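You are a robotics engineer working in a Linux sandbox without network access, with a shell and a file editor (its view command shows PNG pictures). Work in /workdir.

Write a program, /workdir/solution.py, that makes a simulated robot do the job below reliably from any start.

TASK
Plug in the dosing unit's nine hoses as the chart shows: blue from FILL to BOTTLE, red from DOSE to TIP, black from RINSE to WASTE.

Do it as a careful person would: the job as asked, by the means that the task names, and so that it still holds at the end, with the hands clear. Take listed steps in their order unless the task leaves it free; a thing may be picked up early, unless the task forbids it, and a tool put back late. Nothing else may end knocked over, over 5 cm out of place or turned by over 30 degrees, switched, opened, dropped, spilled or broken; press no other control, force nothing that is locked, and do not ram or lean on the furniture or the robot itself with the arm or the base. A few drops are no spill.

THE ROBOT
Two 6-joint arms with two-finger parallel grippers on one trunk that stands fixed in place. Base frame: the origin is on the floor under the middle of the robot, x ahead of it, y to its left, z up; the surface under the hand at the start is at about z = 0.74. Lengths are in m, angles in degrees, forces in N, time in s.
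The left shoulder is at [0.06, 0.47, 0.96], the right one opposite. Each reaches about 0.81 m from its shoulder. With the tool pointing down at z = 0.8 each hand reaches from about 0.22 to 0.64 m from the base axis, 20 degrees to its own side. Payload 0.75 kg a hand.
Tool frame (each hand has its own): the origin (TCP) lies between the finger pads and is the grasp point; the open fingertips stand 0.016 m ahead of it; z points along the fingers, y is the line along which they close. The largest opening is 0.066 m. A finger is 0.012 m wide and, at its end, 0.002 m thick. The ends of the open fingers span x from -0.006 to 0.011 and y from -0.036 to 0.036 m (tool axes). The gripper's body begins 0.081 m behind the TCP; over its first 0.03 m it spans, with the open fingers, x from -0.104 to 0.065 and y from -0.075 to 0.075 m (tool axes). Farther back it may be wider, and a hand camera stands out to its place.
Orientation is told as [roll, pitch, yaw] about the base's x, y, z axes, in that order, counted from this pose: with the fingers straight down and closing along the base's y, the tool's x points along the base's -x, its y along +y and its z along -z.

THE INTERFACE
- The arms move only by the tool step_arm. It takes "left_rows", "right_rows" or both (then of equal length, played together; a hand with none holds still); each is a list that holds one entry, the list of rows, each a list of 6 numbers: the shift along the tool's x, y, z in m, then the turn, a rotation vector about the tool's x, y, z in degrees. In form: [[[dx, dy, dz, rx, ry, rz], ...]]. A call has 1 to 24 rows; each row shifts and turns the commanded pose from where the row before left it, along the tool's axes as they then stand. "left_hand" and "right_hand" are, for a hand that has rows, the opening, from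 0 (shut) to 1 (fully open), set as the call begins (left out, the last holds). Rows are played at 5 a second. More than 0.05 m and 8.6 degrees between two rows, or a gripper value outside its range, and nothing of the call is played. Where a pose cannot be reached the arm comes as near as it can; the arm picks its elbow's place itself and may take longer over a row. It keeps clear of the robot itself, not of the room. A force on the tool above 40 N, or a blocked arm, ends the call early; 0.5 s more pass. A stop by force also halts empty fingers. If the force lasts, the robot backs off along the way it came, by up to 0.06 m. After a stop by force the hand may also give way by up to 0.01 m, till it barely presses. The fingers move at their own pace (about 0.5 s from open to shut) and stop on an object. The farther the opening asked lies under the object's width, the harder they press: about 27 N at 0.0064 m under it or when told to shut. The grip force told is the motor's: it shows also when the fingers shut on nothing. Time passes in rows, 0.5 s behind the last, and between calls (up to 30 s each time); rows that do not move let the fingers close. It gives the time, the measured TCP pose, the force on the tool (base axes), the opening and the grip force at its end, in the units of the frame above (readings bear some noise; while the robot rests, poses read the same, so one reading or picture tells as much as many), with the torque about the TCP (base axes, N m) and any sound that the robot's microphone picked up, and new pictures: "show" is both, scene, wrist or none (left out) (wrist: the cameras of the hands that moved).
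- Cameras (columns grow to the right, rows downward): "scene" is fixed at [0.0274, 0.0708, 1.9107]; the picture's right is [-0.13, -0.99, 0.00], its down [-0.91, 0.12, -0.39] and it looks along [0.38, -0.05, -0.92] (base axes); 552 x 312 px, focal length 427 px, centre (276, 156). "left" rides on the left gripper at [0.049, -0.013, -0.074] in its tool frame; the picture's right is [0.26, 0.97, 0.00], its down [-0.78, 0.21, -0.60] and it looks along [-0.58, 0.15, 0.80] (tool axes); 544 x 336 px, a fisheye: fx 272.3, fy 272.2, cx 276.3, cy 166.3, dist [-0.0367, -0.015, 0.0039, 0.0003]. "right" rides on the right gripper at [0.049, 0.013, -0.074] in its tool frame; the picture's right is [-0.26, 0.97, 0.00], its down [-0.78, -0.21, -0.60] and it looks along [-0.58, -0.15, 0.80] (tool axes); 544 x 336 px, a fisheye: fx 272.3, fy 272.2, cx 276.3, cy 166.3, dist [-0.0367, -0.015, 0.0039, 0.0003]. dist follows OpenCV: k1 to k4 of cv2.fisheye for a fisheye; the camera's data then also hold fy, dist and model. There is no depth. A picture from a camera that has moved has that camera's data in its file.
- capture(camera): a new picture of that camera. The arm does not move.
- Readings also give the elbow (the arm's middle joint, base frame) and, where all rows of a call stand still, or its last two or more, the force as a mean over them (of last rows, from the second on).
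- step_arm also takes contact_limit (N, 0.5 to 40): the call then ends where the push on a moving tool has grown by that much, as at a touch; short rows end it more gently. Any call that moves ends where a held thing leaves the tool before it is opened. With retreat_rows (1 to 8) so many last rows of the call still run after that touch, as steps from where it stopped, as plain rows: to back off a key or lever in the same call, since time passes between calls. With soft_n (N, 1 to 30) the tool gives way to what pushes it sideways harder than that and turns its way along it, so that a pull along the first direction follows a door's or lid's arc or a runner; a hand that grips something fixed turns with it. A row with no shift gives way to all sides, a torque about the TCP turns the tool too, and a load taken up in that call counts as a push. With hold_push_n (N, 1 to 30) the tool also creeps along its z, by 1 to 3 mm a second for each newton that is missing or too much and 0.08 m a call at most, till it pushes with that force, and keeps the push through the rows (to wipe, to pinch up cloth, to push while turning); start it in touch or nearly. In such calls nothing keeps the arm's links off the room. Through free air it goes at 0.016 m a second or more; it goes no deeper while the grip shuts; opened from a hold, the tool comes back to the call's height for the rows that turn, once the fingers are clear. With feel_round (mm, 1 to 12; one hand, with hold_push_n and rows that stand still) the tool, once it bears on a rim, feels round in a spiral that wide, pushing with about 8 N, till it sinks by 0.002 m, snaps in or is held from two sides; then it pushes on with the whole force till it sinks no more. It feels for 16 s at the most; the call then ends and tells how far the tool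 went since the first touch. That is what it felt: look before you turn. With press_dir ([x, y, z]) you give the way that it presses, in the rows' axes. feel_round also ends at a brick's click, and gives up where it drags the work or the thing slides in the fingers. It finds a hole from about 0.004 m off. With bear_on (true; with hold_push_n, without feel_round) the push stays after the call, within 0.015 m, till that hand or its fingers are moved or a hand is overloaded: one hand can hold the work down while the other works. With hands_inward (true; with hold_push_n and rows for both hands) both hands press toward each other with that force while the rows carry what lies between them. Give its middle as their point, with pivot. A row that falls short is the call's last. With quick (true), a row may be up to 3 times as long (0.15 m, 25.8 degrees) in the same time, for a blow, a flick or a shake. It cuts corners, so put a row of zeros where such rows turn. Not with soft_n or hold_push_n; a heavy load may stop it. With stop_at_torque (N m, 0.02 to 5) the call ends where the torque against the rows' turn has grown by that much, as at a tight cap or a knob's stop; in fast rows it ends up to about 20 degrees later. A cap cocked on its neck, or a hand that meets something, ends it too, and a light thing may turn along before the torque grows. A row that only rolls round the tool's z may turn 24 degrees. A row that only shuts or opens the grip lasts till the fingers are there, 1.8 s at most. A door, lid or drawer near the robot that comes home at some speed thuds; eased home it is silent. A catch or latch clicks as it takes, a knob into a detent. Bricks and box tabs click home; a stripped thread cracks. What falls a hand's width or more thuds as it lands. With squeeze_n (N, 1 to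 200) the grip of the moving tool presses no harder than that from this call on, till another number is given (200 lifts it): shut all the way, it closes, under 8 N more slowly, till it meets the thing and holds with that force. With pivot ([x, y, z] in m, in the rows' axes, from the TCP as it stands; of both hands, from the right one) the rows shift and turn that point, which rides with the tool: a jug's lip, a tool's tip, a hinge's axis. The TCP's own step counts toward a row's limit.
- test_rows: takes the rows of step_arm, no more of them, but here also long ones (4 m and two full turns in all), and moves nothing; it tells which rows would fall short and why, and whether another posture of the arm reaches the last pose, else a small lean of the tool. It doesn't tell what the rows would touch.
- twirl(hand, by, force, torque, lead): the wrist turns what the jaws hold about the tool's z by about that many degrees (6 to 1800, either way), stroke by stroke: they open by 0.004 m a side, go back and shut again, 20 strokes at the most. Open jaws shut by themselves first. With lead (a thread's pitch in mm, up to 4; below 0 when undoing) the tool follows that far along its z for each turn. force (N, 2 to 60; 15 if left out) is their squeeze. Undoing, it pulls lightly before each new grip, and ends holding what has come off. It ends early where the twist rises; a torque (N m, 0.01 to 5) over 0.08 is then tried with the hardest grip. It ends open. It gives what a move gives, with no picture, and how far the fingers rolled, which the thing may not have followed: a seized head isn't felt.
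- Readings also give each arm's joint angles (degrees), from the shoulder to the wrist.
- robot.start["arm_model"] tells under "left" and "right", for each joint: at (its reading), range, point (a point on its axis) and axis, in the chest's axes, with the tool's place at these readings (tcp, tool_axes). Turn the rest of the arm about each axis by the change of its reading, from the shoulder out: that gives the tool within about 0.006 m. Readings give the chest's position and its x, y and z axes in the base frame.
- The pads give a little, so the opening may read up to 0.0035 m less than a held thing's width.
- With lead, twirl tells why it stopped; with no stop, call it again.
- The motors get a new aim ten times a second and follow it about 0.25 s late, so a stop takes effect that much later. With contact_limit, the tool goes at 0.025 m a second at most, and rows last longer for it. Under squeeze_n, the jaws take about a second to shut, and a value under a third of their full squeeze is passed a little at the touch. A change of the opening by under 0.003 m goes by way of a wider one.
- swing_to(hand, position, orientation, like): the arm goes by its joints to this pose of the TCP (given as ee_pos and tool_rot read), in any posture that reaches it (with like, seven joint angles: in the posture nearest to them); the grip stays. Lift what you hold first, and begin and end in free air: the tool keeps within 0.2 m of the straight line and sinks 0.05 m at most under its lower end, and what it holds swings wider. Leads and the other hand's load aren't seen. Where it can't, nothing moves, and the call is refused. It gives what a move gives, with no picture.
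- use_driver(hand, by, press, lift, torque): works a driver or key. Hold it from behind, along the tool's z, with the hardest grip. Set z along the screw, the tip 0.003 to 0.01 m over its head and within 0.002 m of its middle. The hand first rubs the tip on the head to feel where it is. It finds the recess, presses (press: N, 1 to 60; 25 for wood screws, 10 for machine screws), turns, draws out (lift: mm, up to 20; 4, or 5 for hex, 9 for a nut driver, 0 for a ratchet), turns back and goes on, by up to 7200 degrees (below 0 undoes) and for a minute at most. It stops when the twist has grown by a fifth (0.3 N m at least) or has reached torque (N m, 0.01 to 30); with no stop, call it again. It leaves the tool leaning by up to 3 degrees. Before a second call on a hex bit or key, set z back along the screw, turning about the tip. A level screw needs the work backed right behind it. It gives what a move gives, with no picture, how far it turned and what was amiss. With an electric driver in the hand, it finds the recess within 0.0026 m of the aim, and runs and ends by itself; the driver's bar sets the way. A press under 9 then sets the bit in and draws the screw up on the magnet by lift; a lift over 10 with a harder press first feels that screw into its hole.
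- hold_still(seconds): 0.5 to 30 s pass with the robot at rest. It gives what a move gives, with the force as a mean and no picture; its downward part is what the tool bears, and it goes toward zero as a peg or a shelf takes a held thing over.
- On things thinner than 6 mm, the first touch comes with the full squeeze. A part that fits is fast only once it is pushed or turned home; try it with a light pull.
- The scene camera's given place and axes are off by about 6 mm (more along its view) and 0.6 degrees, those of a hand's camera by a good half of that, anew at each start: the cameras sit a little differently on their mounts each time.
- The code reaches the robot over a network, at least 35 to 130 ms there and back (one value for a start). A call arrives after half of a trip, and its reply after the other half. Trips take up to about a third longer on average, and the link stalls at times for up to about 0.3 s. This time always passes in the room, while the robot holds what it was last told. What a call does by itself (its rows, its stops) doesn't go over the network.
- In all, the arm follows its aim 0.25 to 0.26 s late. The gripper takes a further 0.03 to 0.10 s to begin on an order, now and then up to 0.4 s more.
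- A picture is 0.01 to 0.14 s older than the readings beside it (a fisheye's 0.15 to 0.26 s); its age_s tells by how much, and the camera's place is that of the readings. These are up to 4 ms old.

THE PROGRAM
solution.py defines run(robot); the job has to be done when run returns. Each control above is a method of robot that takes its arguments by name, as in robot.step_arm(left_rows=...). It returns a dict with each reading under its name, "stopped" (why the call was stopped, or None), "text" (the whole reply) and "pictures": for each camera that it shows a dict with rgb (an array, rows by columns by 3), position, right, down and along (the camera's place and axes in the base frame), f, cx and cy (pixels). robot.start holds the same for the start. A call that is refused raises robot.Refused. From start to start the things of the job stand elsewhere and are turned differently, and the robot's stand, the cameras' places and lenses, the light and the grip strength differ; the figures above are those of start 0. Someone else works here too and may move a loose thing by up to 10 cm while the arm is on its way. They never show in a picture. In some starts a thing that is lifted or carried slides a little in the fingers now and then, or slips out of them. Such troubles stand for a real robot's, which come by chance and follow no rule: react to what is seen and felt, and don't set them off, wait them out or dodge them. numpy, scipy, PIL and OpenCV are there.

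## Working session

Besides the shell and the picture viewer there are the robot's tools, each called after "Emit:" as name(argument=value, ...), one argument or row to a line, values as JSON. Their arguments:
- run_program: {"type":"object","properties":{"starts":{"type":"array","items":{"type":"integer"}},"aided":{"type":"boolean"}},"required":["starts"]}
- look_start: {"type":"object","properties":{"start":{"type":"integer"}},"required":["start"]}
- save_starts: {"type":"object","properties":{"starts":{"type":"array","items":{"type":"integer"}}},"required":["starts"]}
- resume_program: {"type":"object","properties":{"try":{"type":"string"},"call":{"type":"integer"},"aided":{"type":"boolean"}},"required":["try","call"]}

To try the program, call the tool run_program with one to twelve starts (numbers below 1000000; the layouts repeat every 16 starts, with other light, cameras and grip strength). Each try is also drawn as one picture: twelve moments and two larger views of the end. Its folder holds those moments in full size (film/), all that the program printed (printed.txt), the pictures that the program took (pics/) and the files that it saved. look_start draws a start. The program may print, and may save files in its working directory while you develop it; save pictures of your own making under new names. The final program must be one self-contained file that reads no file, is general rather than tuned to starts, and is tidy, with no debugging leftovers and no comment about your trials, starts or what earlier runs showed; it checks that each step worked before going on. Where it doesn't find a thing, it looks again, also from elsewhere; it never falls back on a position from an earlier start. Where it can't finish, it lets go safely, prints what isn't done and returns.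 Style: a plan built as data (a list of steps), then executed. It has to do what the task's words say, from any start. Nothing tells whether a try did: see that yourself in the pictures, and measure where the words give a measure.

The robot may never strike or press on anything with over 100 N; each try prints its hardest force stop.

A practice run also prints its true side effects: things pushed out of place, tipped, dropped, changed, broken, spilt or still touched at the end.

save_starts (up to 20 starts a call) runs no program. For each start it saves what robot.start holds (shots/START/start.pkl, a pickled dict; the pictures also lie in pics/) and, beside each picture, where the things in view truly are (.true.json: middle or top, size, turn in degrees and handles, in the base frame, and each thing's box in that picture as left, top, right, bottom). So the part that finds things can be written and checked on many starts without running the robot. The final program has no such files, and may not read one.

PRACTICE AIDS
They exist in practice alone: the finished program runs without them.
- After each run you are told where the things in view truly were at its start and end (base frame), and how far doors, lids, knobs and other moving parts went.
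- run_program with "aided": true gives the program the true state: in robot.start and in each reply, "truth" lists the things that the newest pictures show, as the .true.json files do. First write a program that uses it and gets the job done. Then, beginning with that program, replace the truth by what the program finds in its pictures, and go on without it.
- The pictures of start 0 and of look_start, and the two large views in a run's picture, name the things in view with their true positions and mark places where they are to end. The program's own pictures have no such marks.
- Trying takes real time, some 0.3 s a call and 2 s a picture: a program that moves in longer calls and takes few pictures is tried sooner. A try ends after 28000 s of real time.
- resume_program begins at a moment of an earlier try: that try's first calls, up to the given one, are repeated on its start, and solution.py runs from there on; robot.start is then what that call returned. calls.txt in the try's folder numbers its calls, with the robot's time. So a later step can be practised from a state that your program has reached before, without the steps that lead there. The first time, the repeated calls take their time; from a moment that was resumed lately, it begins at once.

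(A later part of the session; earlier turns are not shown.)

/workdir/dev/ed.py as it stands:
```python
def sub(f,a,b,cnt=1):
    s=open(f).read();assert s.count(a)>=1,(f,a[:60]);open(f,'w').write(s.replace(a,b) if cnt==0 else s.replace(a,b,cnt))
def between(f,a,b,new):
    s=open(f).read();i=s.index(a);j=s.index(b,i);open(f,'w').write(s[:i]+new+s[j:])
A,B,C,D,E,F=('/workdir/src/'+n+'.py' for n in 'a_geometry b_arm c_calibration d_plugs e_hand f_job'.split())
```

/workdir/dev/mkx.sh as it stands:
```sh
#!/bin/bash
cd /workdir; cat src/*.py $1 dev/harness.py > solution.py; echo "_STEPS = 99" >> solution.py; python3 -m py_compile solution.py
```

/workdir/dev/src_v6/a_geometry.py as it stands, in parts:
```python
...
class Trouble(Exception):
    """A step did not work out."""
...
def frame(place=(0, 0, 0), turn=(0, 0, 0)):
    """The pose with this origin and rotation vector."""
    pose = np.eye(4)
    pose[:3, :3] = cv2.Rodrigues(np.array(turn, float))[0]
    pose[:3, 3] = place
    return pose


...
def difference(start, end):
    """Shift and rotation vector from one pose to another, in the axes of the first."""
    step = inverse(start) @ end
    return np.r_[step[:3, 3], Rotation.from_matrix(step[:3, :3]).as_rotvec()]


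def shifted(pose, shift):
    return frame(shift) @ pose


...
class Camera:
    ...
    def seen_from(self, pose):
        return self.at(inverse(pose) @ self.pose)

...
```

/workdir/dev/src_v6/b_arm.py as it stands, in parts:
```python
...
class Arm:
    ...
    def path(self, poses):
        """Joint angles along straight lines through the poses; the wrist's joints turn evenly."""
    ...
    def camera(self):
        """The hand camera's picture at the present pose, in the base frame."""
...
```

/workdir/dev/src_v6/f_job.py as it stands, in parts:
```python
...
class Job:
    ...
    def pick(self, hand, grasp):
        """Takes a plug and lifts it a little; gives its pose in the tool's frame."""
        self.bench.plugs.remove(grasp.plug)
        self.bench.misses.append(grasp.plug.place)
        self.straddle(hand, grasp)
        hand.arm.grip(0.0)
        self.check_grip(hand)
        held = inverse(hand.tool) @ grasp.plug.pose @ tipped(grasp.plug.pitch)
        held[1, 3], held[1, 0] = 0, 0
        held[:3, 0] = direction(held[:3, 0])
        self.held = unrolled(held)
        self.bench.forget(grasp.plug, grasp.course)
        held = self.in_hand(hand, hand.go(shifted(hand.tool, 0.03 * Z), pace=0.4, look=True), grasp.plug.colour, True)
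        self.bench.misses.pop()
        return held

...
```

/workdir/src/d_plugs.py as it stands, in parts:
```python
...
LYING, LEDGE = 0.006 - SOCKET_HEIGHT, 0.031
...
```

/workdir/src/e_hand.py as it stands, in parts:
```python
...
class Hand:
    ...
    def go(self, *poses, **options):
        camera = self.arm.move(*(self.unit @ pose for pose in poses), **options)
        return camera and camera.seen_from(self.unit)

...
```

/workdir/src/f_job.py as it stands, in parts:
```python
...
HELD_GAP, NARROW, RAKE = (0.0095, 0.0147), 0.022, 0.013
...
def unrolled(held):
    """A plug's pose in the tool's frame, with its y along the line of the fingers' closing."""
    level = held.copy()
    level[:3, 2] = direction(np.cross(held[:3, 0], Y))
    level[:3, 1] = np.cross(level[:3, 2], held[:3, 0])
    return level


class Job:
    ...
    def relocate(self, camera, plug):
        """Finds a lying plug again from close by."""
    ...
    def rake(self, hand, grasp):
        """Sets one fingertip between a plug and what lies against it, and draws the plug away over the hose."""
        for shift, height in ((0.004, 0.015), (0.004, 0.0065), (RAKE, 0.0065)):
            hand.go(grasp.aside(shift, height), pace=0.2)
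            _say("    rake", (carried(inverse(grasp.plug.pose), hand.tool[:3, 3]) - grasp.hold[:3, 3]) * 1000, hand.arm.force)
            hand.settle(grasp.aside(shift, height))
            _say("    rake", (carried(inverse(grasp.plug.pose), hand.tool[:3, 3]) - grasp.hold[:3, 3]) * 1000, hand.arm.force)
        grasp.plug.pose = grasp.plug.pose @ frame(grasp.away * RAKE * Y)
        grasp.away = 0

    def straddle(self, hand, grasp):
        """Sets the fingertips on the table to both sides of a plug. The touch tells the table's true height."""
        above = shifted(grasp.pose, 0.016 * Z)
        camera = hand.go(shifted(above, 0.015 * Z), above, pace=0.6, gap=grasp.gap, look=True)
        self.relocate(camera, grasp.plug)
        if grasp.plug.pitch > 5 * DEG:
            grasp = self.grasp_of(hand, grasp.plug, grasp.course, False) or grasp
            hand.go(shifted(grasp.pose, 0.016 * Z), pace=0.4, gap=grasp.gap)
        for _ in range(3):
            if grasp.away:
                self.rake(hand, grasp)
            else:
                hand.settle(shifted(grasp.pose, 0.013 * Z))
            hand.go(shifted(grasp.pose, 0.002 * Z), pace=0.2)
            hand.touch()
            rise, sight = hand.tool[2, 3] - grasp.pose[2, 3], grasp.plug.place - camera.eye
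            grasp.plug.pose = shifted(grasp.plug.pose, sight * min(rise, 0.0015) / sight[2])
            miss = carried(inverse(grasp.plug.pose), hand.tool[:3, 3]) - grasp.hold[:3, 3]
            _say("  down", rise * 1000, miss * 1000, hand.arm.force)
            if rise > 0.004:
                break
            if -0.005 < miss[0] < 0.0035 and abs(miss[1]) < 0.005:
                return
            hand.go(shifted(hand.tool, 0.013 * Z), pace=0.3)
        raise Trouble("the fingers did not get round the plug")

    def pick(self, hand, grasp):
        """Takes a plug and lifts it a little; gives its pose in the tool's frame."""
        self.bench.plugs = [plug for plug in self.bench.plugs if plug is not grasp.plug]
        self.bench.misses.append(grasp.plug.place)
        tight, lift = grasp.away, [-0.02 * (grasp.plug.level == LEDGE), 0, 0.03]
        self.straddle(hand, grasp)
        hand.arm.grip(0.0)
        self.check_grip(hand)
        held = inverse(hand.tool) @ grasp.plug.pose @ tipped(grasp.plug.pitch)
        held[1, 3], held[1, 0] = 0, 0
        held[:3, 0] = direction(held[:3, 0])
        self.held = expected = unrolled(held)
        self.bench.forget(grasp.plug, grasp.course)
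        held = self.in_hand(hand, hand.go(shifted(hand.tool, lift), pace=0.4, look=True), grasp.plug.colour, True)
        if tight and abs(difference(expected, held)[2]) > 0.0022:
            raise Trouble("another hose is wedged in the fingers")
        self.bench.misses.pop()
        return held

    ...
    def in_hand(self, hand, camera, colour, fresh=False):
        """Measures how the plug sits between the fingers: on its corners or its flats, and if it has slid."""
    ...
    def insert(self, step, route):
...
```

View /workdir/v/a.png

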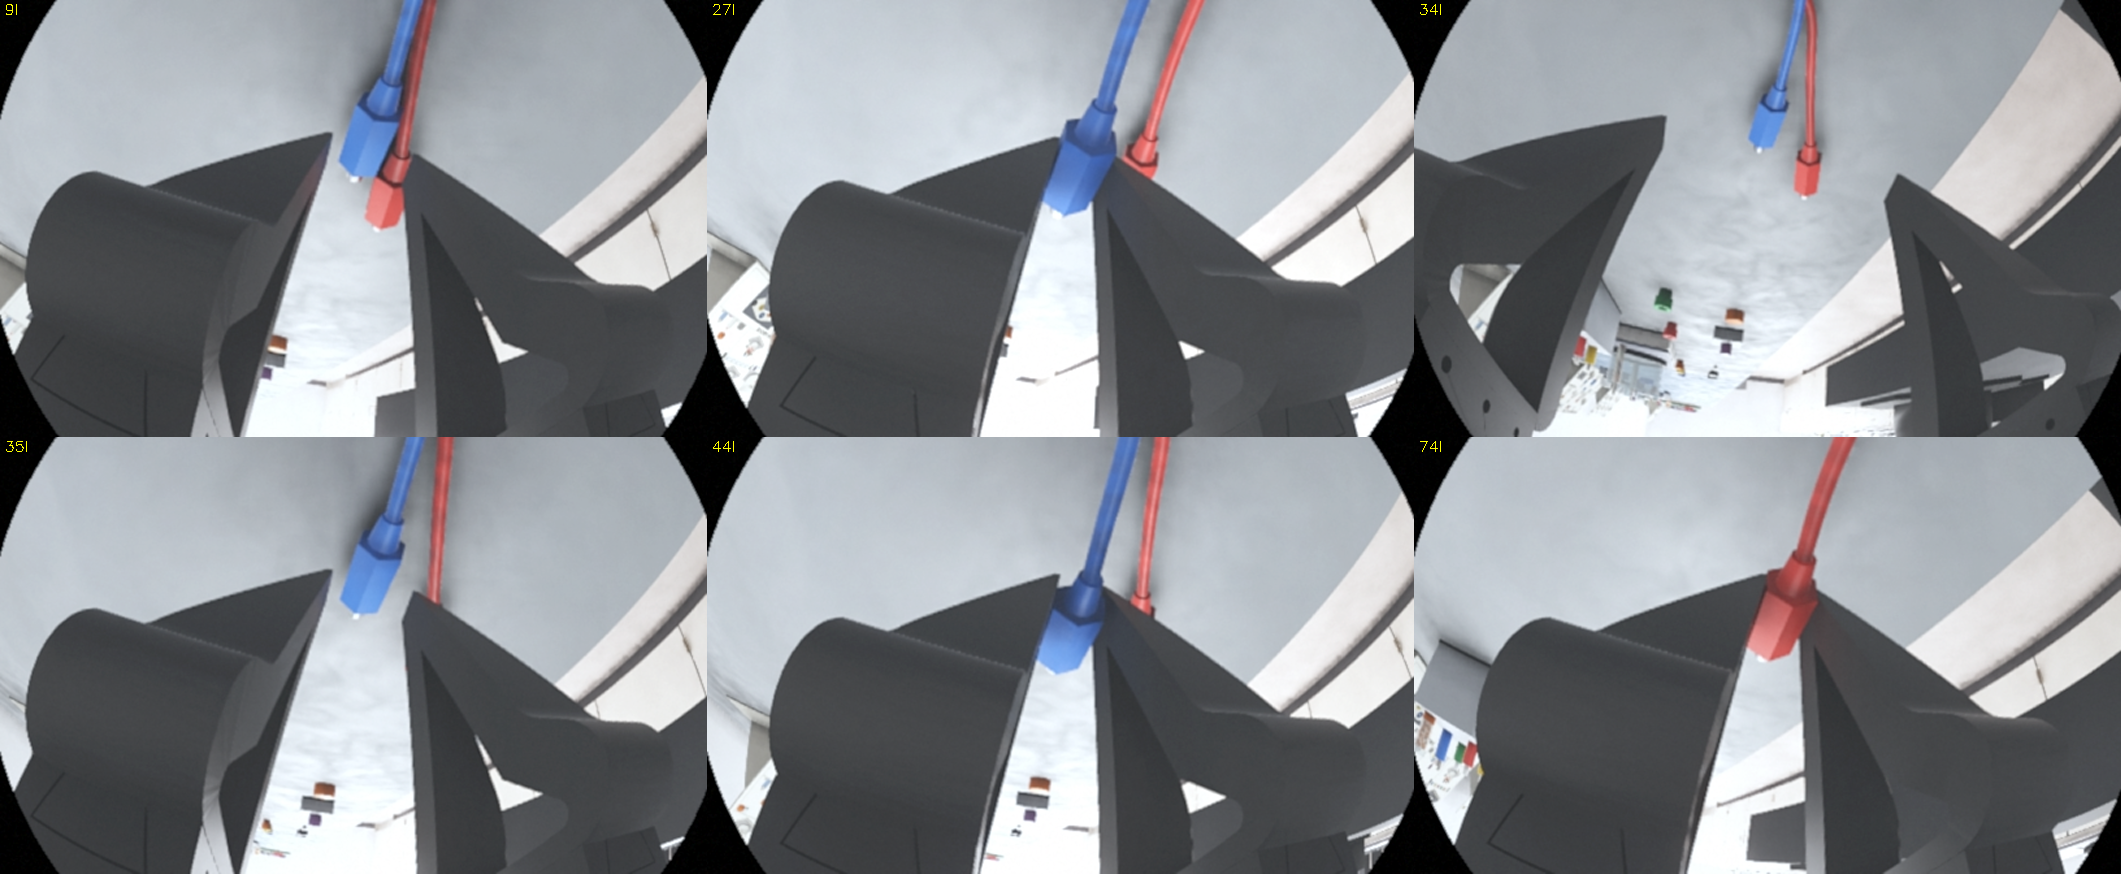

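```bash
cd /workdir && cat src/c_calibration.py | sed -n 1,179p; for r in 023_start38 023_start62 023_start53; do echo $r; awk '/=====/{s=$NF} / down /{d=$0; f=1} /  held/{if(f){print s, $0; f=0}}' runs/$r*/dbg.txt | cut -c1-140; done
```

```text
# ---------------------------------------------------------------- calibration

# Straight pieces of the open fingers' outline as the right camera sees it (tool frame, mm).
FINGER_EDGES = np.array([[[-0.7, 32.3, 12.1], [-16.8, 36.4, -43.9]], [[-1.0, 32.4, 14.0], [2.9, 32.2, 14.0]],
                         [[9.4, 34.8, 13.2], [16.1, 48.7, -19.9]], [[-2.7, -33.3, 12.7], [-19.0, -36.4, -43.4]],
                         [[-1.2, -32.2, 14.3], [2.7, -31.8, 14.3]], [[9.0, -35.7, 13.2], [16.1, -48.9, -20.1]]]) / 1000
MOUNT_SPREAD = np.array([0.004] * 3 + [0.3 * DEG] * 3)
AROUND = np.array([[0, np.cos(a), np.sin(a)] for a in np.arange(32) * np.pi / 16])


def fit_mount(arm, picture):
    """Where the hand camera sits, from the open fingers' outline: pose and whitening matrix, or None."""
    grey = picture["rgb"].mean(2, dtype=np.float32) / 100
    nominal = Camera(dict(picture, grey=grey), arm.mount)
    edges = FINGER_EDGES * [1, -arm.sign, 1]
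    shares = [np.linspace(0, 1, count)[:, None] for count in (20, 8, 14) * 2]
    points = np.vstack([a + share * (b - a) for (a, b), share in zip(edges, shares)])
    tangents = np.vstack([0 * share + b - a for (a, b), share in zip(edges, shares)])
    core = np.c_[np.full(len(points), 0.002), 0.04 * np.sign(points[:, 1]), np.full(len(points), -0.012)]
    _, normals = nominal.edge_normals(points, tangents, direction(points - core))
    span = np.arange(-0.012, 0.0121, 0.001)
    shifts = np.stack(np.meshgrid(span, span, span), -1).reshape(-1, 3)
    rise = (sample(nominal.slopes("grey", 2.0), nominal.project(points - shifts[:, None])) * normals).sum(-1)
    change = np.r_[shifts[np.tanh(rise / 0.08).sum(1).argmax()] @ arm.mount[:3, :3], 0, 0, 0]
    for reach in (5, 3, 2):
        pixels, normals = nominal.nudged(change).edge_normals(points, tangents, direction(points - core))
        offsets, strength = peak(-fall_profiles(grey, pixels, normals, reach))
        good, found = strength > 0.06, pixels + normals * offsets[:, None] / 2

        def misses(x):
            off = ((nominal.nudged(x).project(points) - found) * normals).sum(1)
            return np.r_[off[good] / 0.6, x / MOUNT_SPREAD / 2]

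        fit = least_squares(misses, change, loss="soft_l1", x_scale=MOUNT_SPREAD)
        change = fit.x
    if (np.abs(fit.fun[:-6]) < 1.5).sum() < 0.6 * len(points):
        return None
    return nominal.nudged(change).pose, whitening(fit.jac, 0.0003, 0.05 * DEG)


def whitening(jacobian, shift, turn):
    """The matrix that weighs a pose's error by a fit's own spread plus a least spread."""
    spread = np.linalg.inv(jacobian.T @ jacobian) + np.diag([shift ** 2] * 3 + [turn ** 2] * 3)
    return np.linalg.cholesky(np.linalg.inv(spread)).T


def ring_match(camera, points, step, upper):
    """How much each point of a raster on the unit's face looks like an empty socket."""
    radius = norm(grid(np.zeros(3), Y, Z, 0.0105, 0.0105, step / 4))
    ring, hole = np.abs(radius - RING) < 0.001, radius < 0.0033
    pattern = (ring - 0.4 * hole if upper else -0.5 * ring - hole).astype(np.float32)
    blur = 0.9 * norm(points.mean((0, 1)) - camera.eye) / camera.focal[0] / (step / 4)
    pattern = cv2.GaussianBlur(pattern, (0, 0), blur)[len(radius) // 2 % 4::4, len(radius) // 2 % 4::4]
    match = cv2.matchTemplate(camera.sample("light", points), pattern, cv2.TM_CCOEFF_NORMED)
    return np.pad(match, len(pattern) // 2) * camera.shows(camera.project(points), 8)


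def find_unit(camera):
    """The unit's rough pose from the row of lower sockets, or None."""
    best, row = (0.0, None), SOCKETS[:9, 1]
    for distance in (0.36, 0.43, 0.52):
        points = grid([distance, camera.eye[1], TABLE + SOCKET_HEIGHT], Y, Z, 0.36, 0.11, 0.001)
        match = ring_match(camera, points, 0.001, False)
        spots = maxima(match, 9, 0.55)[:30]
        if len(spots) < 6:
            continue
        places = camera.on_level(camera.project([points[at] for at in spots]), TABLE + SOCKET_HEIGHT)
        for a, b in np.argwhere(places[:, None, 1] > places[:, 1] + 0.1):
            span = places[a] - places[b]
            for i, j in np.argwhere(np.abs((row[:, None] - row) / norm(span) - 1) < 0.2):
                expected = places[b] + span * ((row - row[j]) / (row[i] - row[j]))[:, None]
                hits = np.exp(-(norm(expected[:, None] - places) / 0.008) ** 2)
                score = (hits * [match[at] for at in spots]).max(1).sum()
                if score > best[0] and hits.max(1).sum() > 6.5 and abs(span[0]) < 0.6 * span[1]:
                    best = score, frame(expected[4], np.arctan2(-span[0], span[1]) * Z)
    return best[1]


def ring_edges(camera, sockets, reach):
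    """Points on the printed rings: on the model, in the picture, and the normals there."""
    step = 0.0002
    radii = RING + np.arange(-round(reach / step) - 10, round(reach / step) + 11) * step
    middles = np.repeat(SOCKETS[sockets], len(AROUND), 0)
    outward = np.tile(AROUND, (len(sockets), 1))
    values = camera.sample("light", middles[:, None] + outward[:, None] * radii[:, None])
    values = ndimage.gaussian_filter1d(values, 1.5, axis=1) * np.where(middles[:, 2:] > 0, 1, -1)
    inner, outer = values[:, 10:-10] - values[:, :-20], values[:, 10:-10] - values[:, 20:]
    offsets, strength = peak(inner + outer)
    at = (np.arange(len(middles)), (inner + outer).argmax(1))
    found = middles + outward * (RING + offsets * step)[:, None]
    pixels, normals = camera.edge_normals(found, np.cross(outward, X), outward)
    scale = ((camera.project(found + 0.001 * outward) - pixels) * normals).sum(1)
    good = (np.minimum(inner[at], outer[at]) > np.maximum(0.05, 0.31 * strength)) & (strength > 0)
    good = (good & (scale > 0.6) & camera.shows(pixels)).reshape(len(sockets), -1)
    good = (good & (good.sum(1, keepdims=True) >= 10)).ravel()
    return (middles + RING * outward)[good], pixels[good], normals[good]


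def track_rings(camera, sockets, windows, spread):
    """Refines a camera's pose in the unit's frame on these empty sockets: the fit, or None."""
    change, spread = np.zeros(6), np.repeat(spread, 3)
    sockets = [k for k in sockets if camera.shows(camera.project(SOCKETS[k]), 8)]
    for window in windows:
        moved, pairs = camera.nudged(change), []
        for k in sockets:
            points = grid(SOCKETS[k], Y, Z, window + 0.011, window + 0.011, 0.0005)
            match = ring_match(moved, points, 0.0005, k > 8)
            if match.max() > 0.55:
                pairs.append((SOCKETS[k], moved.project(points[np.unravel_index(match.argmax(), match.shape)])))
        if not pairs:
            return None
        points, pixels = map(np.array, zip(*pairs))
        change = least_squares(lambda x: np.r_[(camera.nudged(x).project(points) - pixels).ravel(), x / spread],
                               change, loss="cauchy", f_scale=2, x_scale=spread).x
    for reach in (0.002, 0.001):
        points, pixels, normals = ring_edges(camera.nudged(change), sockets, reach) if sockets else ([],) * 3
        if len(points) < 14:
            return None
        fit = least_squares(
            lambda x: np.r_[((camera.nudged(x).project(points) - pixels) * normals).sum(1) / 0.4, x / spread],
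            change, loss="soft_l1", x_scale=spread)
        change = fit.x
    return fit if np.median(np.abs(fit.fun[:-6])) < 0.9 else None


def read_chart(camera, module):
    """The columns of one module's lower and upper sockets for each colour, or None if unclear."""
    dots = CHART[[3 * module + column + 9 * row for row in (0, 1) for column in range(3)]]
    across, up = lattice(0.018, 0.018, step=0.002).T
    places = dots + (across[:, None] * Y + up[:, None] * direction(CHART[9] - CHART[0]))[:, None]
    if not camera.shows(camera.project(dots), 8).all():
        return None
    blue, red, light = (camera.sample(name, places) for name in ("blue", "red", "light"))
    paper = np.percentile(light, 70)
    blue, red = ((tint - np.median(tint)) * 230 / np.exp(paper) for tint in (blue, red))
    marks = np.array([blue, red, (paper - light) / 0.6 - 2 * np.maximum(blue, red).clip(0)])
    score, lower, upper = max((marks[range(3), :, lower].clip(None, marks[range(3), :, np.add(upper, 3)]).min(0).max(),
                               lower, upper) for lower in permutations(range(3)) for upper in permutations(range(3)))
    _keep("chart", module=module, score=score, lower=lower, upper=upper)
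    return dict(zip(COLOURS, zip(lower, upper))) if score > 0.4 else None


class Calibration:
    """Finds the joints' offsets, the cameras' mounts and the unit's pose from sightings of rings."""

    def __init__(self, arms):
        self.arms, self.unit, self.sightings = arms, None, []
        self.mounts = {arm: (arm.mount, np.diag(1 / MOUNT_SPREAD)) for arm in arms}

    def add(self, arm, camera, fit):
        pose = camera.nudged(fit.x).pose
        self.sightings.append((arm, arm.reading, pose, whitening(fit.jac, 0.0004, 0.1 * DEG)))

    def unpack(self, x):
        parts = {arm: (part[:6], self.mounts[arm][0] @ frame(part[6:9], part[9:]))
                 for arm, part in zip(self.arms, x[4:].reshape(-1, 12))}
        return frame(x[:3], x[3] * Z), parts

    def misses(self, x):
        unit, parts = self.unpack(x)
        misses = [[(x[2] - TABLE - SOCKET_HEIGHT) / 0.002]]
        for arm, part in zip(self.arms, x[4:].reshape(-1, 12)):
            misses += [part[:6] / (2 * DEG), self.mounts[arm][1] @ part[6:]]
        for arm, reading, seen, weight in self.sightings:
            offsets, mount = parts[arm]
            miss = weight @ difference(unit @ seen, arm.pose(reading + offsets) @ mount)
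            misses.append(miss / (1 + miss @ miss / 25) ** 0.25)
        return np.concatenate(misses)

    def update(self):
        x = np.r_[self.unit[:3, 3], heading(self.unit)]
        for arm in self.arms:
            x = np.r_[x, arm.offsets, difference(self.mounts[arm][0], arm.mount)]
        self.fit = least_squares(self.misses, x, x_scale=0.01, ftol=1e-4, max_nfev=20)
        self.unit, parts = self.unpack(self.fit.x)
        for arm, (offsets, mount) in parts.items():
            arm.offsets, arm.mount = offsets, mount


023_start38
left [38 114.6]   held [-0.11  0.22 11.75] off [-1.85  0.22  0.61 -1.01  0.4   0.03] scores 0.49 0.51  12.9
left [73 173.1]   held [-0.89  0.17 11.12] off [-1.12  0.17  1.23  1.53 -0.17  0.11] scores 0.41 0.46 SLID 12.9
right [104 224.1]   held [-0.48 -0.19 11.82] off [-0.36 -0.19  0.29 -1.99 -0.66 -0.29] scores 0.49 0.49  12.9
right [146 285.3]   held [-2.32 -0.16 12.96] off [ 0.62 -0.16 -0.22 -3.81  0.52  0.28] scores 0.33 0.33  12.9
right [183 344.3]   held [-2.17 -0.12 13.2 ] off [ 0.12 -0.12 -0.44 -3.7   2.79  0.04] scores 0.27 0.31  12.3
right [211 385.6]   held [-0.32 -0.47 11.77] off [ 0.09 -0.47  0.88 -4.65  0.06 -0.32] scores 0.46 0.47  11.2
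right [242 426.4]   held [ 0.09 -0.16 11.93] off [-1.07 -0.16 -0.03 -0.1   0.61 -0.04] scores 0.45 0.45  12.9
right [274 483.8]   held [ 1.43 -0.12 11.34] off [ 0.52 -0.12 -0.01 -2.65 -0.53  0.19] scores 0.43 0.43  12.9
right [309 540.8]   held [ 1.53 -0.07 10.97] off [ 0.94 -0.07  0.06 -1.49  0.06  0.04] scores 0.41 0.41  12.9
right [342 597.3]   held [ 0.7  -0.15 12.02] off [-0.23 -0.15 -0.19 -0.29  1.04  0.12] scores 0.37 0.37  12.9
right [374 641.3]   held [-0.7  -0.05 10.48] off [-2.13 -0.05  2.32  1.87  1.22  0.05] scores 0.38 0.48 SLID 11.5
right [402 681.8]   held [ 1.08 -0.    9.75] off [-1.78 -0.    2.09  1.39  1.92 -0.1 ] scores 0.4 0.45 SLID 11.2
left [432 725.5]   held [ 1.64  0.28 10.92] off [-0.5   0.28  0.72  1.53 -0.29 -0.1 ] scores 0.46 0.49  12.9
left [466 782.6]   held [ 2.22  0.12 10.  ] off [-1.45  0.12  1.48  1.49  1.21 -0.28] scores 0.39 0.45 SLID 12.9
left [499 833.2]   held [3.8  0.06 9.52] off [-1.81  0.06  1.34  0.42  2.14 -0.18] scores 0.4 0.45 SLID 12.9
left [538 911.1]   held [-0.19  0.02 11.08] off [ 0.02  0.02  0.65  0.4  -0.5  -0.3 ] scores 0.38 0.39  12.9
left [569 959.2]   held [-0.04  0.05  9.65] off [-0.41  0.05  2.78 -9.99  2.03  0.  ] scores 0.35 0.39 SLID 11.9
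left [632 1121.9]   held [0.1  0.06 4.94] off [-0.16  0.06  1.11 -5.56  3.94  0.43] scores 0.3 0.38 SLID 12.6
023_start62
left [41 116.4]   held [ 1.73  0.07 10.89] off [-0.5   0.07  0.38  0.04 -1.25  0.47] scores 0.45 0.46  13.1
left [77 174.3]   held [ 0.41  0.09 10.68] off [-1.25  0.09  1.2  -6.12  0.14  0.23] scores 0.41 0.45 SLID 12.8
right [112 226.4]   held [ 0.74  0.19 11.61] off [-0.13  0.19 -0.02 -1.53 -0.8   0.19] scores 0.47 0.48  12.8
right [147 282.6]   held [-0.39  0.19 11.35] off [ 0.12  0.19 -0.21 -0.8  -1.39  0.07] scores 0.41 0.43  12.8
right [185 347.2]   held [-2.54  0.09 11.13] off [ 1.58  0.09  0.32  0.44 -4.42 -0.18] scores 0.26 0.33 SLID 11.2
right [218 389.3]   held [-0.94  0.15 11.58] off [-0.49  0.15  0.76 -1.34 -0.05 -0.25] scores 0.47 0.48  11.2
right [255 434.2]   held [ 3.55  0.2  11.04] off [-0.27  0.2  -0.21 -1.52 -0.77  0.06] scores 0.41 0.44  12.8
right [290 493.1]   held [-1.97  0.12 12.56] off [ 0.99  0.12  0.19  0.92 -1.21 -0.65] scores 0.45 0.45  13.1
right [324 549.7]   held [-0.98  0.16 12.22] off [-0.63  0.16  0.1  -0.62 -0.36 -0.06] scores 0.4 0.42  12.8
right [366 612.5]   held [ 0.62  0.14 12.  ] off [ 0.15  0.14 -0.08  0.71 -0.47 -0.23] scores 0.35 0.37  12.8
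right [398 655.9]   held [-3.34  0.21 11.88] off [-0.21  0.21 -0.64 -2.36 -5.23  0.09] scores 0.43 0.5 SLID 11.2
right [427 695.4]   held [-1.22  0.1  11.6 ] off [ 0.12  0.1   0.94 -2.16  0.75  0.04] scores 0.48 0.49  11.2
left [459 740.4]   held [ 0.27  0.1  11.89] off [-0.41  0.1   0.07  0.03 -0.12 -0.06] scores 0.5 0.52  12.8
left [533 894.6]   held [-1.07  0.08 12.06] off [-0.09  0.08  0.4  -4.62 -0.08 -0.27] scores 0.42 0.44  12.8
left [568 948.6]   held [-3.3   0.02 12.93] off [ 3.1   0.02  1.46 -7.64 -3.07 -0.05] scores 0.36 0.44 SLID 12.8
left [602 1014.5]   held [ 1.46  0.1  11.26] off [-0.37  0.1   0.17  3.54  0.14 -0.13] scores 0.4 0.41  12.8
left [631 1054.2]   held [ 1.42  0.25 10.3 ] off [-1.34  0.25  1.61  0.83  1.04 -0.08] scores 0.4 0.45 SLID 11.5
left [663 1095.1]   held [-3.24  0.19 11.47] off [ 1.95  0.19  0.09  0.66 -5.13  0.37] scores 0.41 0.46 SLID 11.2
023_start53
left [39 115.0]   held [-0.68 -0.03 12.31] off [ 1.23 -0.03 -0.14 -1.4  -0.27  0.28] scores 0.46 0.47  13.0
left [77 173.5]   held [-2.36 -0.09 10.83] off [-0.84 -0.09  2.51 -8.46 -0.75 -0.16] scores 0.27 0.34 SLID 12.8
right [110 222.0]   held [-4.3   0.02 11.78] off [ 3.35  0.02  1.61  5.22 -1.1  -0.48] scores 0.27 0.4 SLID 13.0
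right [144 275.0]   held [ 1.65  0.02 11.29] off [ 0.17  0.02  0.13 -2.69 -1.76  0.26] scores 0.41 0.42  13.0
right [178 330.8]   held [-1.49  0.06 12.06] off [ 0.47  0.06  0.35 -4.59  0.   -0.24] scores 0.34 0.35  12.5
right [209 372.9]   held [-0.07  0.1  12.09] off [ 1.07  0.1   0.05  1.56  0.65 -0.35] scores 0.52 0.52  13.0
right [240 418.6]   held [ 0.83  0.04 11.84] off [-0.27  0.04  0.04 -1.98 -0.62 -0.57] scores 0.49 0.49  13.0
right [272 471.5]   held [-1.55  0.12 11.51] off [ 0.53  0.12  0.36 -4.46 -0.55  0.24] scores 0.5 0.51  13.0
right [305 520.4]   held [ 0.79  0.1  11.49] off [-0.54  0.1  -0.07  0.99 -0.83 -0.17] scores 0.42 0.43  13.0
right [340 584.1]   held [-0.95  0.03 12.28] off [ 0.28  0.03  0.24  0.07  0.79 -0.  ] scores 0.39 0.39  13.0
right [374 628.3]   held [-1.69 -0.16 10.87] off [ 0.6  -0.16 -0.05 -4.96 -6.99 -0.42] scores 0.38 0.49 SLID 11.4
right [403 667.4]   held [ 0.15  0.02 11.35] off [ 0.13  0.02  0.51  3.93  0.28 -0.17] scores 0.43 0.46  11.7
left [435 711.7]   held [ 0.01  0.   11.89] off [ 0.54  0.   -0.36  0.19 -0.9   0.17] scores 0.47 0.47  13.0
left [470 770.7]   held [-0.23  0.06 12.4 ] off [-0.36  0.06 -0.15 -0.91 -0.96  0.08] scores 0.46 0.46  13.0
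left [503 819.5]   held [-4.28 -0.05 15.03] off [ 3.85 -0.05 -1.44 -0.46 -4.39 -0.23] scores 0.34 0.39 SLID 13.0
left [541 894.2]   held [-0.07 -0.03 12.53] off [-0.45 -0.03 -0.45 -1.12  0.75 -0.02] scores 0.36 0.36  13.0
left [570 935.5]   held [-0.33  0.29 11.23] off [ 0.23  0.29  0.92  4.81 -1.33 -0.11] scores 0.38 0.41  11.4
left [608 982.6]   held [ 1.12  0.15 11.  ] off [-1.02  0.15  0.53  0.73 -0.73 -0.05] scores 0.41 0.41  11.4
```

```bash
cd /workdir && python3 - <<'E'
import sys; sys.path.insert(0,'dev')
from ed import *
sub(F,'''        if tight and abs(difference(expected, held)[2]) > 0.0022:
            raise Trouble("another hose is wedged in the fingers")
''','')
sub(F,'self.held = expected = unrolled(held)','self.held = unrolled(held)')
sub(F,'''        tight, lift = grasp.away, [-0.02 * (grasp.plug.level == LEDGE), 0, 0.03]
''','')
sub(F,'''        held = self.in_hand(hand, hand.go(shifted(hand.tool, lift), pace=0.4, look=True), grasp.plug.colour, True)
''','''        lifted = shifted(hand.tool, [-0.02 * (grasp.plug.level == LEDGE), 0, 0.03])
        held = self.in_hand(hand, hand.go(lifted, pace=0.4, look=True), grasp.plug.colour, True)
''')
sub(F,'''        grasp.plug.pose = grasp.plug.pose @ frame(grasp.away * RAKE * Y)
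        grasp.away = 0
''','''        camera, plug = hand.arm.camera().seen_from(hand.unit), grasp.plug
        plug.pose = plug.pose @ frame(grasp.away * (RAKE - 0.004) * Y)
        self.relocate(camera, plug)
        plug.pose = plug.pose @ frame(grasp.away * 0.003 * Y)
        grasp.away = 0
        return camera
''')
sub(F,'''                self.rake(hand, grasp)
''','''                camera = self.rake(hand, grasp)
''')
E
dev/mkx.sh dev/x8.py
```

```text
(no output)
```

Emit:
resume_program(
  try="023_start38",
  call=597,
)

```text
start 38: the program ran to its end; ended at 1150 s after 54 calls; force stops 1, the hardest at 104 N; side effects: none; picture: runs/025_start38/film.png
truly, at the start (base frame, m): blue hose middle [0.513, 0.155, 0.743]; blue hose plug middle [0.394, 0.138, 0.746], turned 173.0 degrees; blue hose plug middle [0.632, 0.172, 0.746], turned -153.0 degrees; blue hose middle [0.51, -0.379, 0.743]; blue hose plug middle [0.39, -0.365, 0.746], turned 159.0 degrees; blue hose plug middle [0.629, -0.392, 0.746], turned -167.0 degrees; blue hose middle [0.554, 0.251, 0.745]; blue hose plug middle [0.434, 0.252, 0.746], turned 177.0 degrees; blue hose plug middle [0.674, 0.256, 0.746], turned -151.0 degrees; red hose middle [0.526, -0.535, 0.743]; red hose plug middle [0.406, -0.529, 0.746], turned 171.0 degrees; red hose plug middle [0.646, -0.541, 0.746], turned -172.0 degrees; red hose middle [0.399, 0.283, 0.743]; red hose plug middle [0.284, 0.246, 0.746], turned -122.0 degrees; red hose plug middle [0.514, 0.317, 0.746], turned -102.0 degrees; red hose middle [0.454, -0.253, 0.743]
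truly, at the end (base frame, m): blue hose middle [0.429, 0.07, 0.796]; blue hose plug middle [0.463, 0.041, 0.776], turned -114.0 degrees; blue hose plug middle [0.518, 0.075, 0.831], turned -15.0 degrees; blue hose middle [0.435, -0.201, 0.805]; blue hose plug middle [0.518, -0.157, 0.831], turned -93.0 degrees; blue hose plug middle [0.463, -0.225, 0.775], turned -24.0 degrees; blue hose middle [0.431, -0.029, 0.796]; blue hose plug middle [0.463, -0.041, 0.776], turned 92.0 degrees; blue hose plug middle [0.518, -0.041, 0.831], turned -84.0 degrees; red hose middle [0.43, -0.202, 0.795]; red hose plug middle [0.463, -0.191, 0.776], turned 140.0 degrees; red hose plug middle [0.518, -0.191, 0.831], turned 86.0 degrees; red hose middle [0.425, 0.124, 0.764]; red hose plug middle [0.509, 0.17, 0.751], turned 85.0 degrees; red hose plug middle [0.463, 0.075, 0.776], turned 56.0 degrees; red hose middle [0.432, -0.104, 0.802]
left: []
```

Emit:
resume_program(
  try="019_start28",
  call=394,
)

```text
start 28: the program ran to its end; ended at 867 s after 107 calls; force stops 0; side effects: none; picture: runs/026_start28/film.png
truly, at the start (base frame, m): blue hose middle [0.51, 0.188, 0.744]; blue hose plug middle [0.399, 0.141, 0.747], turned -156.0 degrees; blue hose plug middle [0.623, 0.231, 0.746], turned -71.0 degrees; blue hose middle [0.47, -0.384, 0.743]; blue hose plug middle [0.351, -0.367, 0.746], turned 157.0 degrees; blue hose plug middle [0.589, -0.402, 0.746], turned -169.0 degrees; blue hose middle [0.494, 0.275, 0.743]; blue hose plug middle [0.374, 0.271, 0.746], turned 145.0 degrees; blue hose plug middle [0.614, 0.279, 0.746], turned -153.0 degrees; red hose middle [0.381, -0.509, 0.743]; red hose plug middle [0.261, -0.513,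 0.746], turned 176.0 degrees; red hose plug middle [0.501, -0.505, 0.746], turned -167.0 degrees; red hose middle [0.426, 0.264, 0.744]; red hose plug middle [0.306, 0.252, 0.746], turned -90.0 degrees; red hose plug middle [0.546, 0.275, 0.75], turned 87.0 degrees; red hose middle [0.415, -0.264, 0.743]
truly, at the end (base frame, m): blue hose middle [0.51, 0.188, 0.743]; blue hose plug middle [0.399, 0.141, 0.747], turned -156.0 degrees; blue hose plug middle [0.623, 0.231, 0.746], turned -90.0 degrees; blue hose middle [0.398, -0.211, 0.808]; blue hose plug middle [0.413, -0.225, 0.776], turned 90.0 degrees; blue hose plug middle [0.468, -0.157, 0.832], turned 88.0 degrees; blue hose middle [0.38, -0.028, 0.799]; blue hose plug middle [0.468, -0.041, 0.832], turned 99.0 degrees; blue hose plug middle [0.413, -0.041, 0.776], turned -89.0 degrees; red hose middle [0.381, -0.103, 0.8]; red hose plug middle [0.468, -0.075, 0.831], turned -110.0 degrees; red hose plug middle [0.413, -0.109, 0.776], turned 92.0 degrees; red hose middle [0.424, 0.261, 0.743]; red hose plug middle [0.305, 0.251, 0.746], turned 167.0 degrees; red hose plug middle [0.545, 0.266, 0.746], turned -156.0 degrees; red hose middle [0.381, -0.205, 0.799]
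left: []
```

```bash
cd /workdir; for d in runs/025* runs/026*; do echo $d; grep -v "touch\|steer\|push\|inspect\|align" $d/dbg.txt | cut -c1-170; done
```

```text
runs/025_start38
[0 1001.7] resumed 023_start38:597 1001.7
[1 1002.5] ===== blue hose into ACID FILL left
[1 1002.5] search
[2 1007.4] search
[5 1022.3] search
[8 1035.7] search
[11 1049.2] search
[12 1052.9] search
[14 1062.2] search
[15 1065.8] search
[16 1069.6] search
[17 1073.6] search
[18 1077.8] search
[19 1083.1] search
[20 1087.4] search
[21 1091.5] search
[22 1095.4] search
[24 1103.5] ledge 0.97 [ 35.27 142.56  31.  ] -18.48 0.0
[26 1109.3]   relocate [0.69 0.39 0.  ] [ 3.66 -0.34 -0.02] 0.41
[29 1112.2]   down 3.45 [ 2.38 -0.83  1.95] [ 0.9  0.1 -0.3]
[31 1116.0]   held [3.2  0.18 9.78] off [-1.16  0.18  3.19  1.23 -2.58 -0.08] scores 0.24 0.43 SLID 12.9
[32 1118.9]   held [3.06 0.18 9.84] off [ 0.15  0.   -0.02  1.1  -0.03  0.01] scores 0.47 0.48  12.9
[33 1120.4]   held [3.01 0.25 9.93] off [ 0.23  0.08 -0.09  1.66 -0.41 -0.05] scores 0.45 0.45  12.9
[50 1136.3]   seated ['heard: snap']
[54 1149.9] wall 174.05 cpu 17.18
runs/026_start28
[0 709.9] resumed 019_start28:394:3 709.9
[1 710.7] ===== blue hose into HARDNESS FILL right
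[1 710.7] search
[2 714.4] hover [ -87.04 -300.8   -28.  ] -65.28 pitch 0.14 cost 2.3 gap 22.0 away -1
[4 722.1]   relocate [-0.49  0.24  0.  ] [-9.53  0.4  -0.76] 0.46
[5 723.1]     rake [-0.13 -2.26 14.79] [ 1.  -0.2  2.7]
[7 724.7]     rake [ 1.12 -4.8  16.  ] [ 4.5  2.3 -5.2]
[8 725.7]     rake [ 0.94 -6.09  6.32] [-0.5  0.4  3.2]
[9 726.5]     rake [-0.17 -4.59  5.93] [-0.1  0.3  3.8]
[10 727.5]     rake [ -0.6  -10.94   6.55] [ 4.9  2.7 -4.4]
[11 728.3]     rake [ -0.2  -12.7    7.05] [ 4.4  2.1 -5.8]
[12 728.3]   relocate [ 0.65  1.02 -0.  ] [-2.01  0.6  -2.12] 0.48
[18 733.7]   down -1.12 [-1.11  1.88  0.  ] [-1.3 -0.4  0.5]
[20 737.5]   held [-2.48 -0.03 12.99] off [ 1.92 -0.03  0.43 -3.01  1.62 -0.19] scores 0.48 0.48  11.3
[21 742.7]   held [-2.05 -0.02 12.59] off [-0.55  0.01  0.21 -0.98 -0.7  -0.13] scores 0.35 0.37  11.3
[22 745.2]   held [-2.02 -0.04 12.66] off [-0.55 -0.01  0.14 -1.71 -1.03 -0.14] scores 0.32 0.36  11.3
[42 763.7]   seated ['heard: snap']
[42 763.7] ===== red hose into HARDNESS DOSE right
[42 763.7] hover [ -79.73 -281.68  -28.  ] -66.14 pitch 0.38 cost 0.01 gap 32.0 away 0
[44 771.3]   relocate [-0.21  0.2   0.  ] [-2.4   0.32 -0.11] 0.44
[50 776.7]   down -0.39 [-0.41  1.59 -0.  ] [ 0.4 -0.2 -2.5]
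[52 780.5]   held [-0.57  0.21 11.61] off [-0.24  0.21  0.67 -4.12  0.55 -0.1 ] scores 0.47 0.48  11.4
[53 784.9]   held [-0.23  0.25 11.16] off [-0.47  0.03  0.29 -3.45 -0.64 -0.09] scores 0.38 0.38  11.4
[54 787.4]   held [-0.28  0.25 11.26] off [-0.4   0.03  0.22 -3.58 -0.85 -0.01] scores 0.39 0.42  11.4
[72 804.3]   seated ['heard: snap', 'heard: snap']
[72 804.3] ===== black hose into HARDNESS RINSE right
[72 804.3] hover [-145.86 -244.52  -28.  ] -102.25 pitch 0.44 cost 0.2 gap 32.0 away 0
[74 813.2]   relocate [-0.67  0.43  0.  ] [-0.61  0.37  0.49] 0.37
[80 818.5]   down -0.71 [-2.04  0.04  0.  ] [-2.7 -1.  -0.8]
[82 822.4]   held [-2.08  0.17 13.1 ] off [ 0.23  0.17 -0.35 -0.19  0.33 -0.16] scores 0.35 0.38  12.9
[83 827.7]   held [-2.2   0.21 13.28] off [ 0.17  0.04 -0.13 -0.6  -0.56 -0.09] scores 0.32 0.32  12.9
[84 830.3]   held [-2.07  0.03 13.07] off [-0.02 -0.14  0.02 -2.29 -0.41 -0.12] scores 0.34 0.35  12.9
[102 847.2]   seated ['heard: snap', 'heard: snap']
[107 866.5] wall 224.85 cpu 7.23
```

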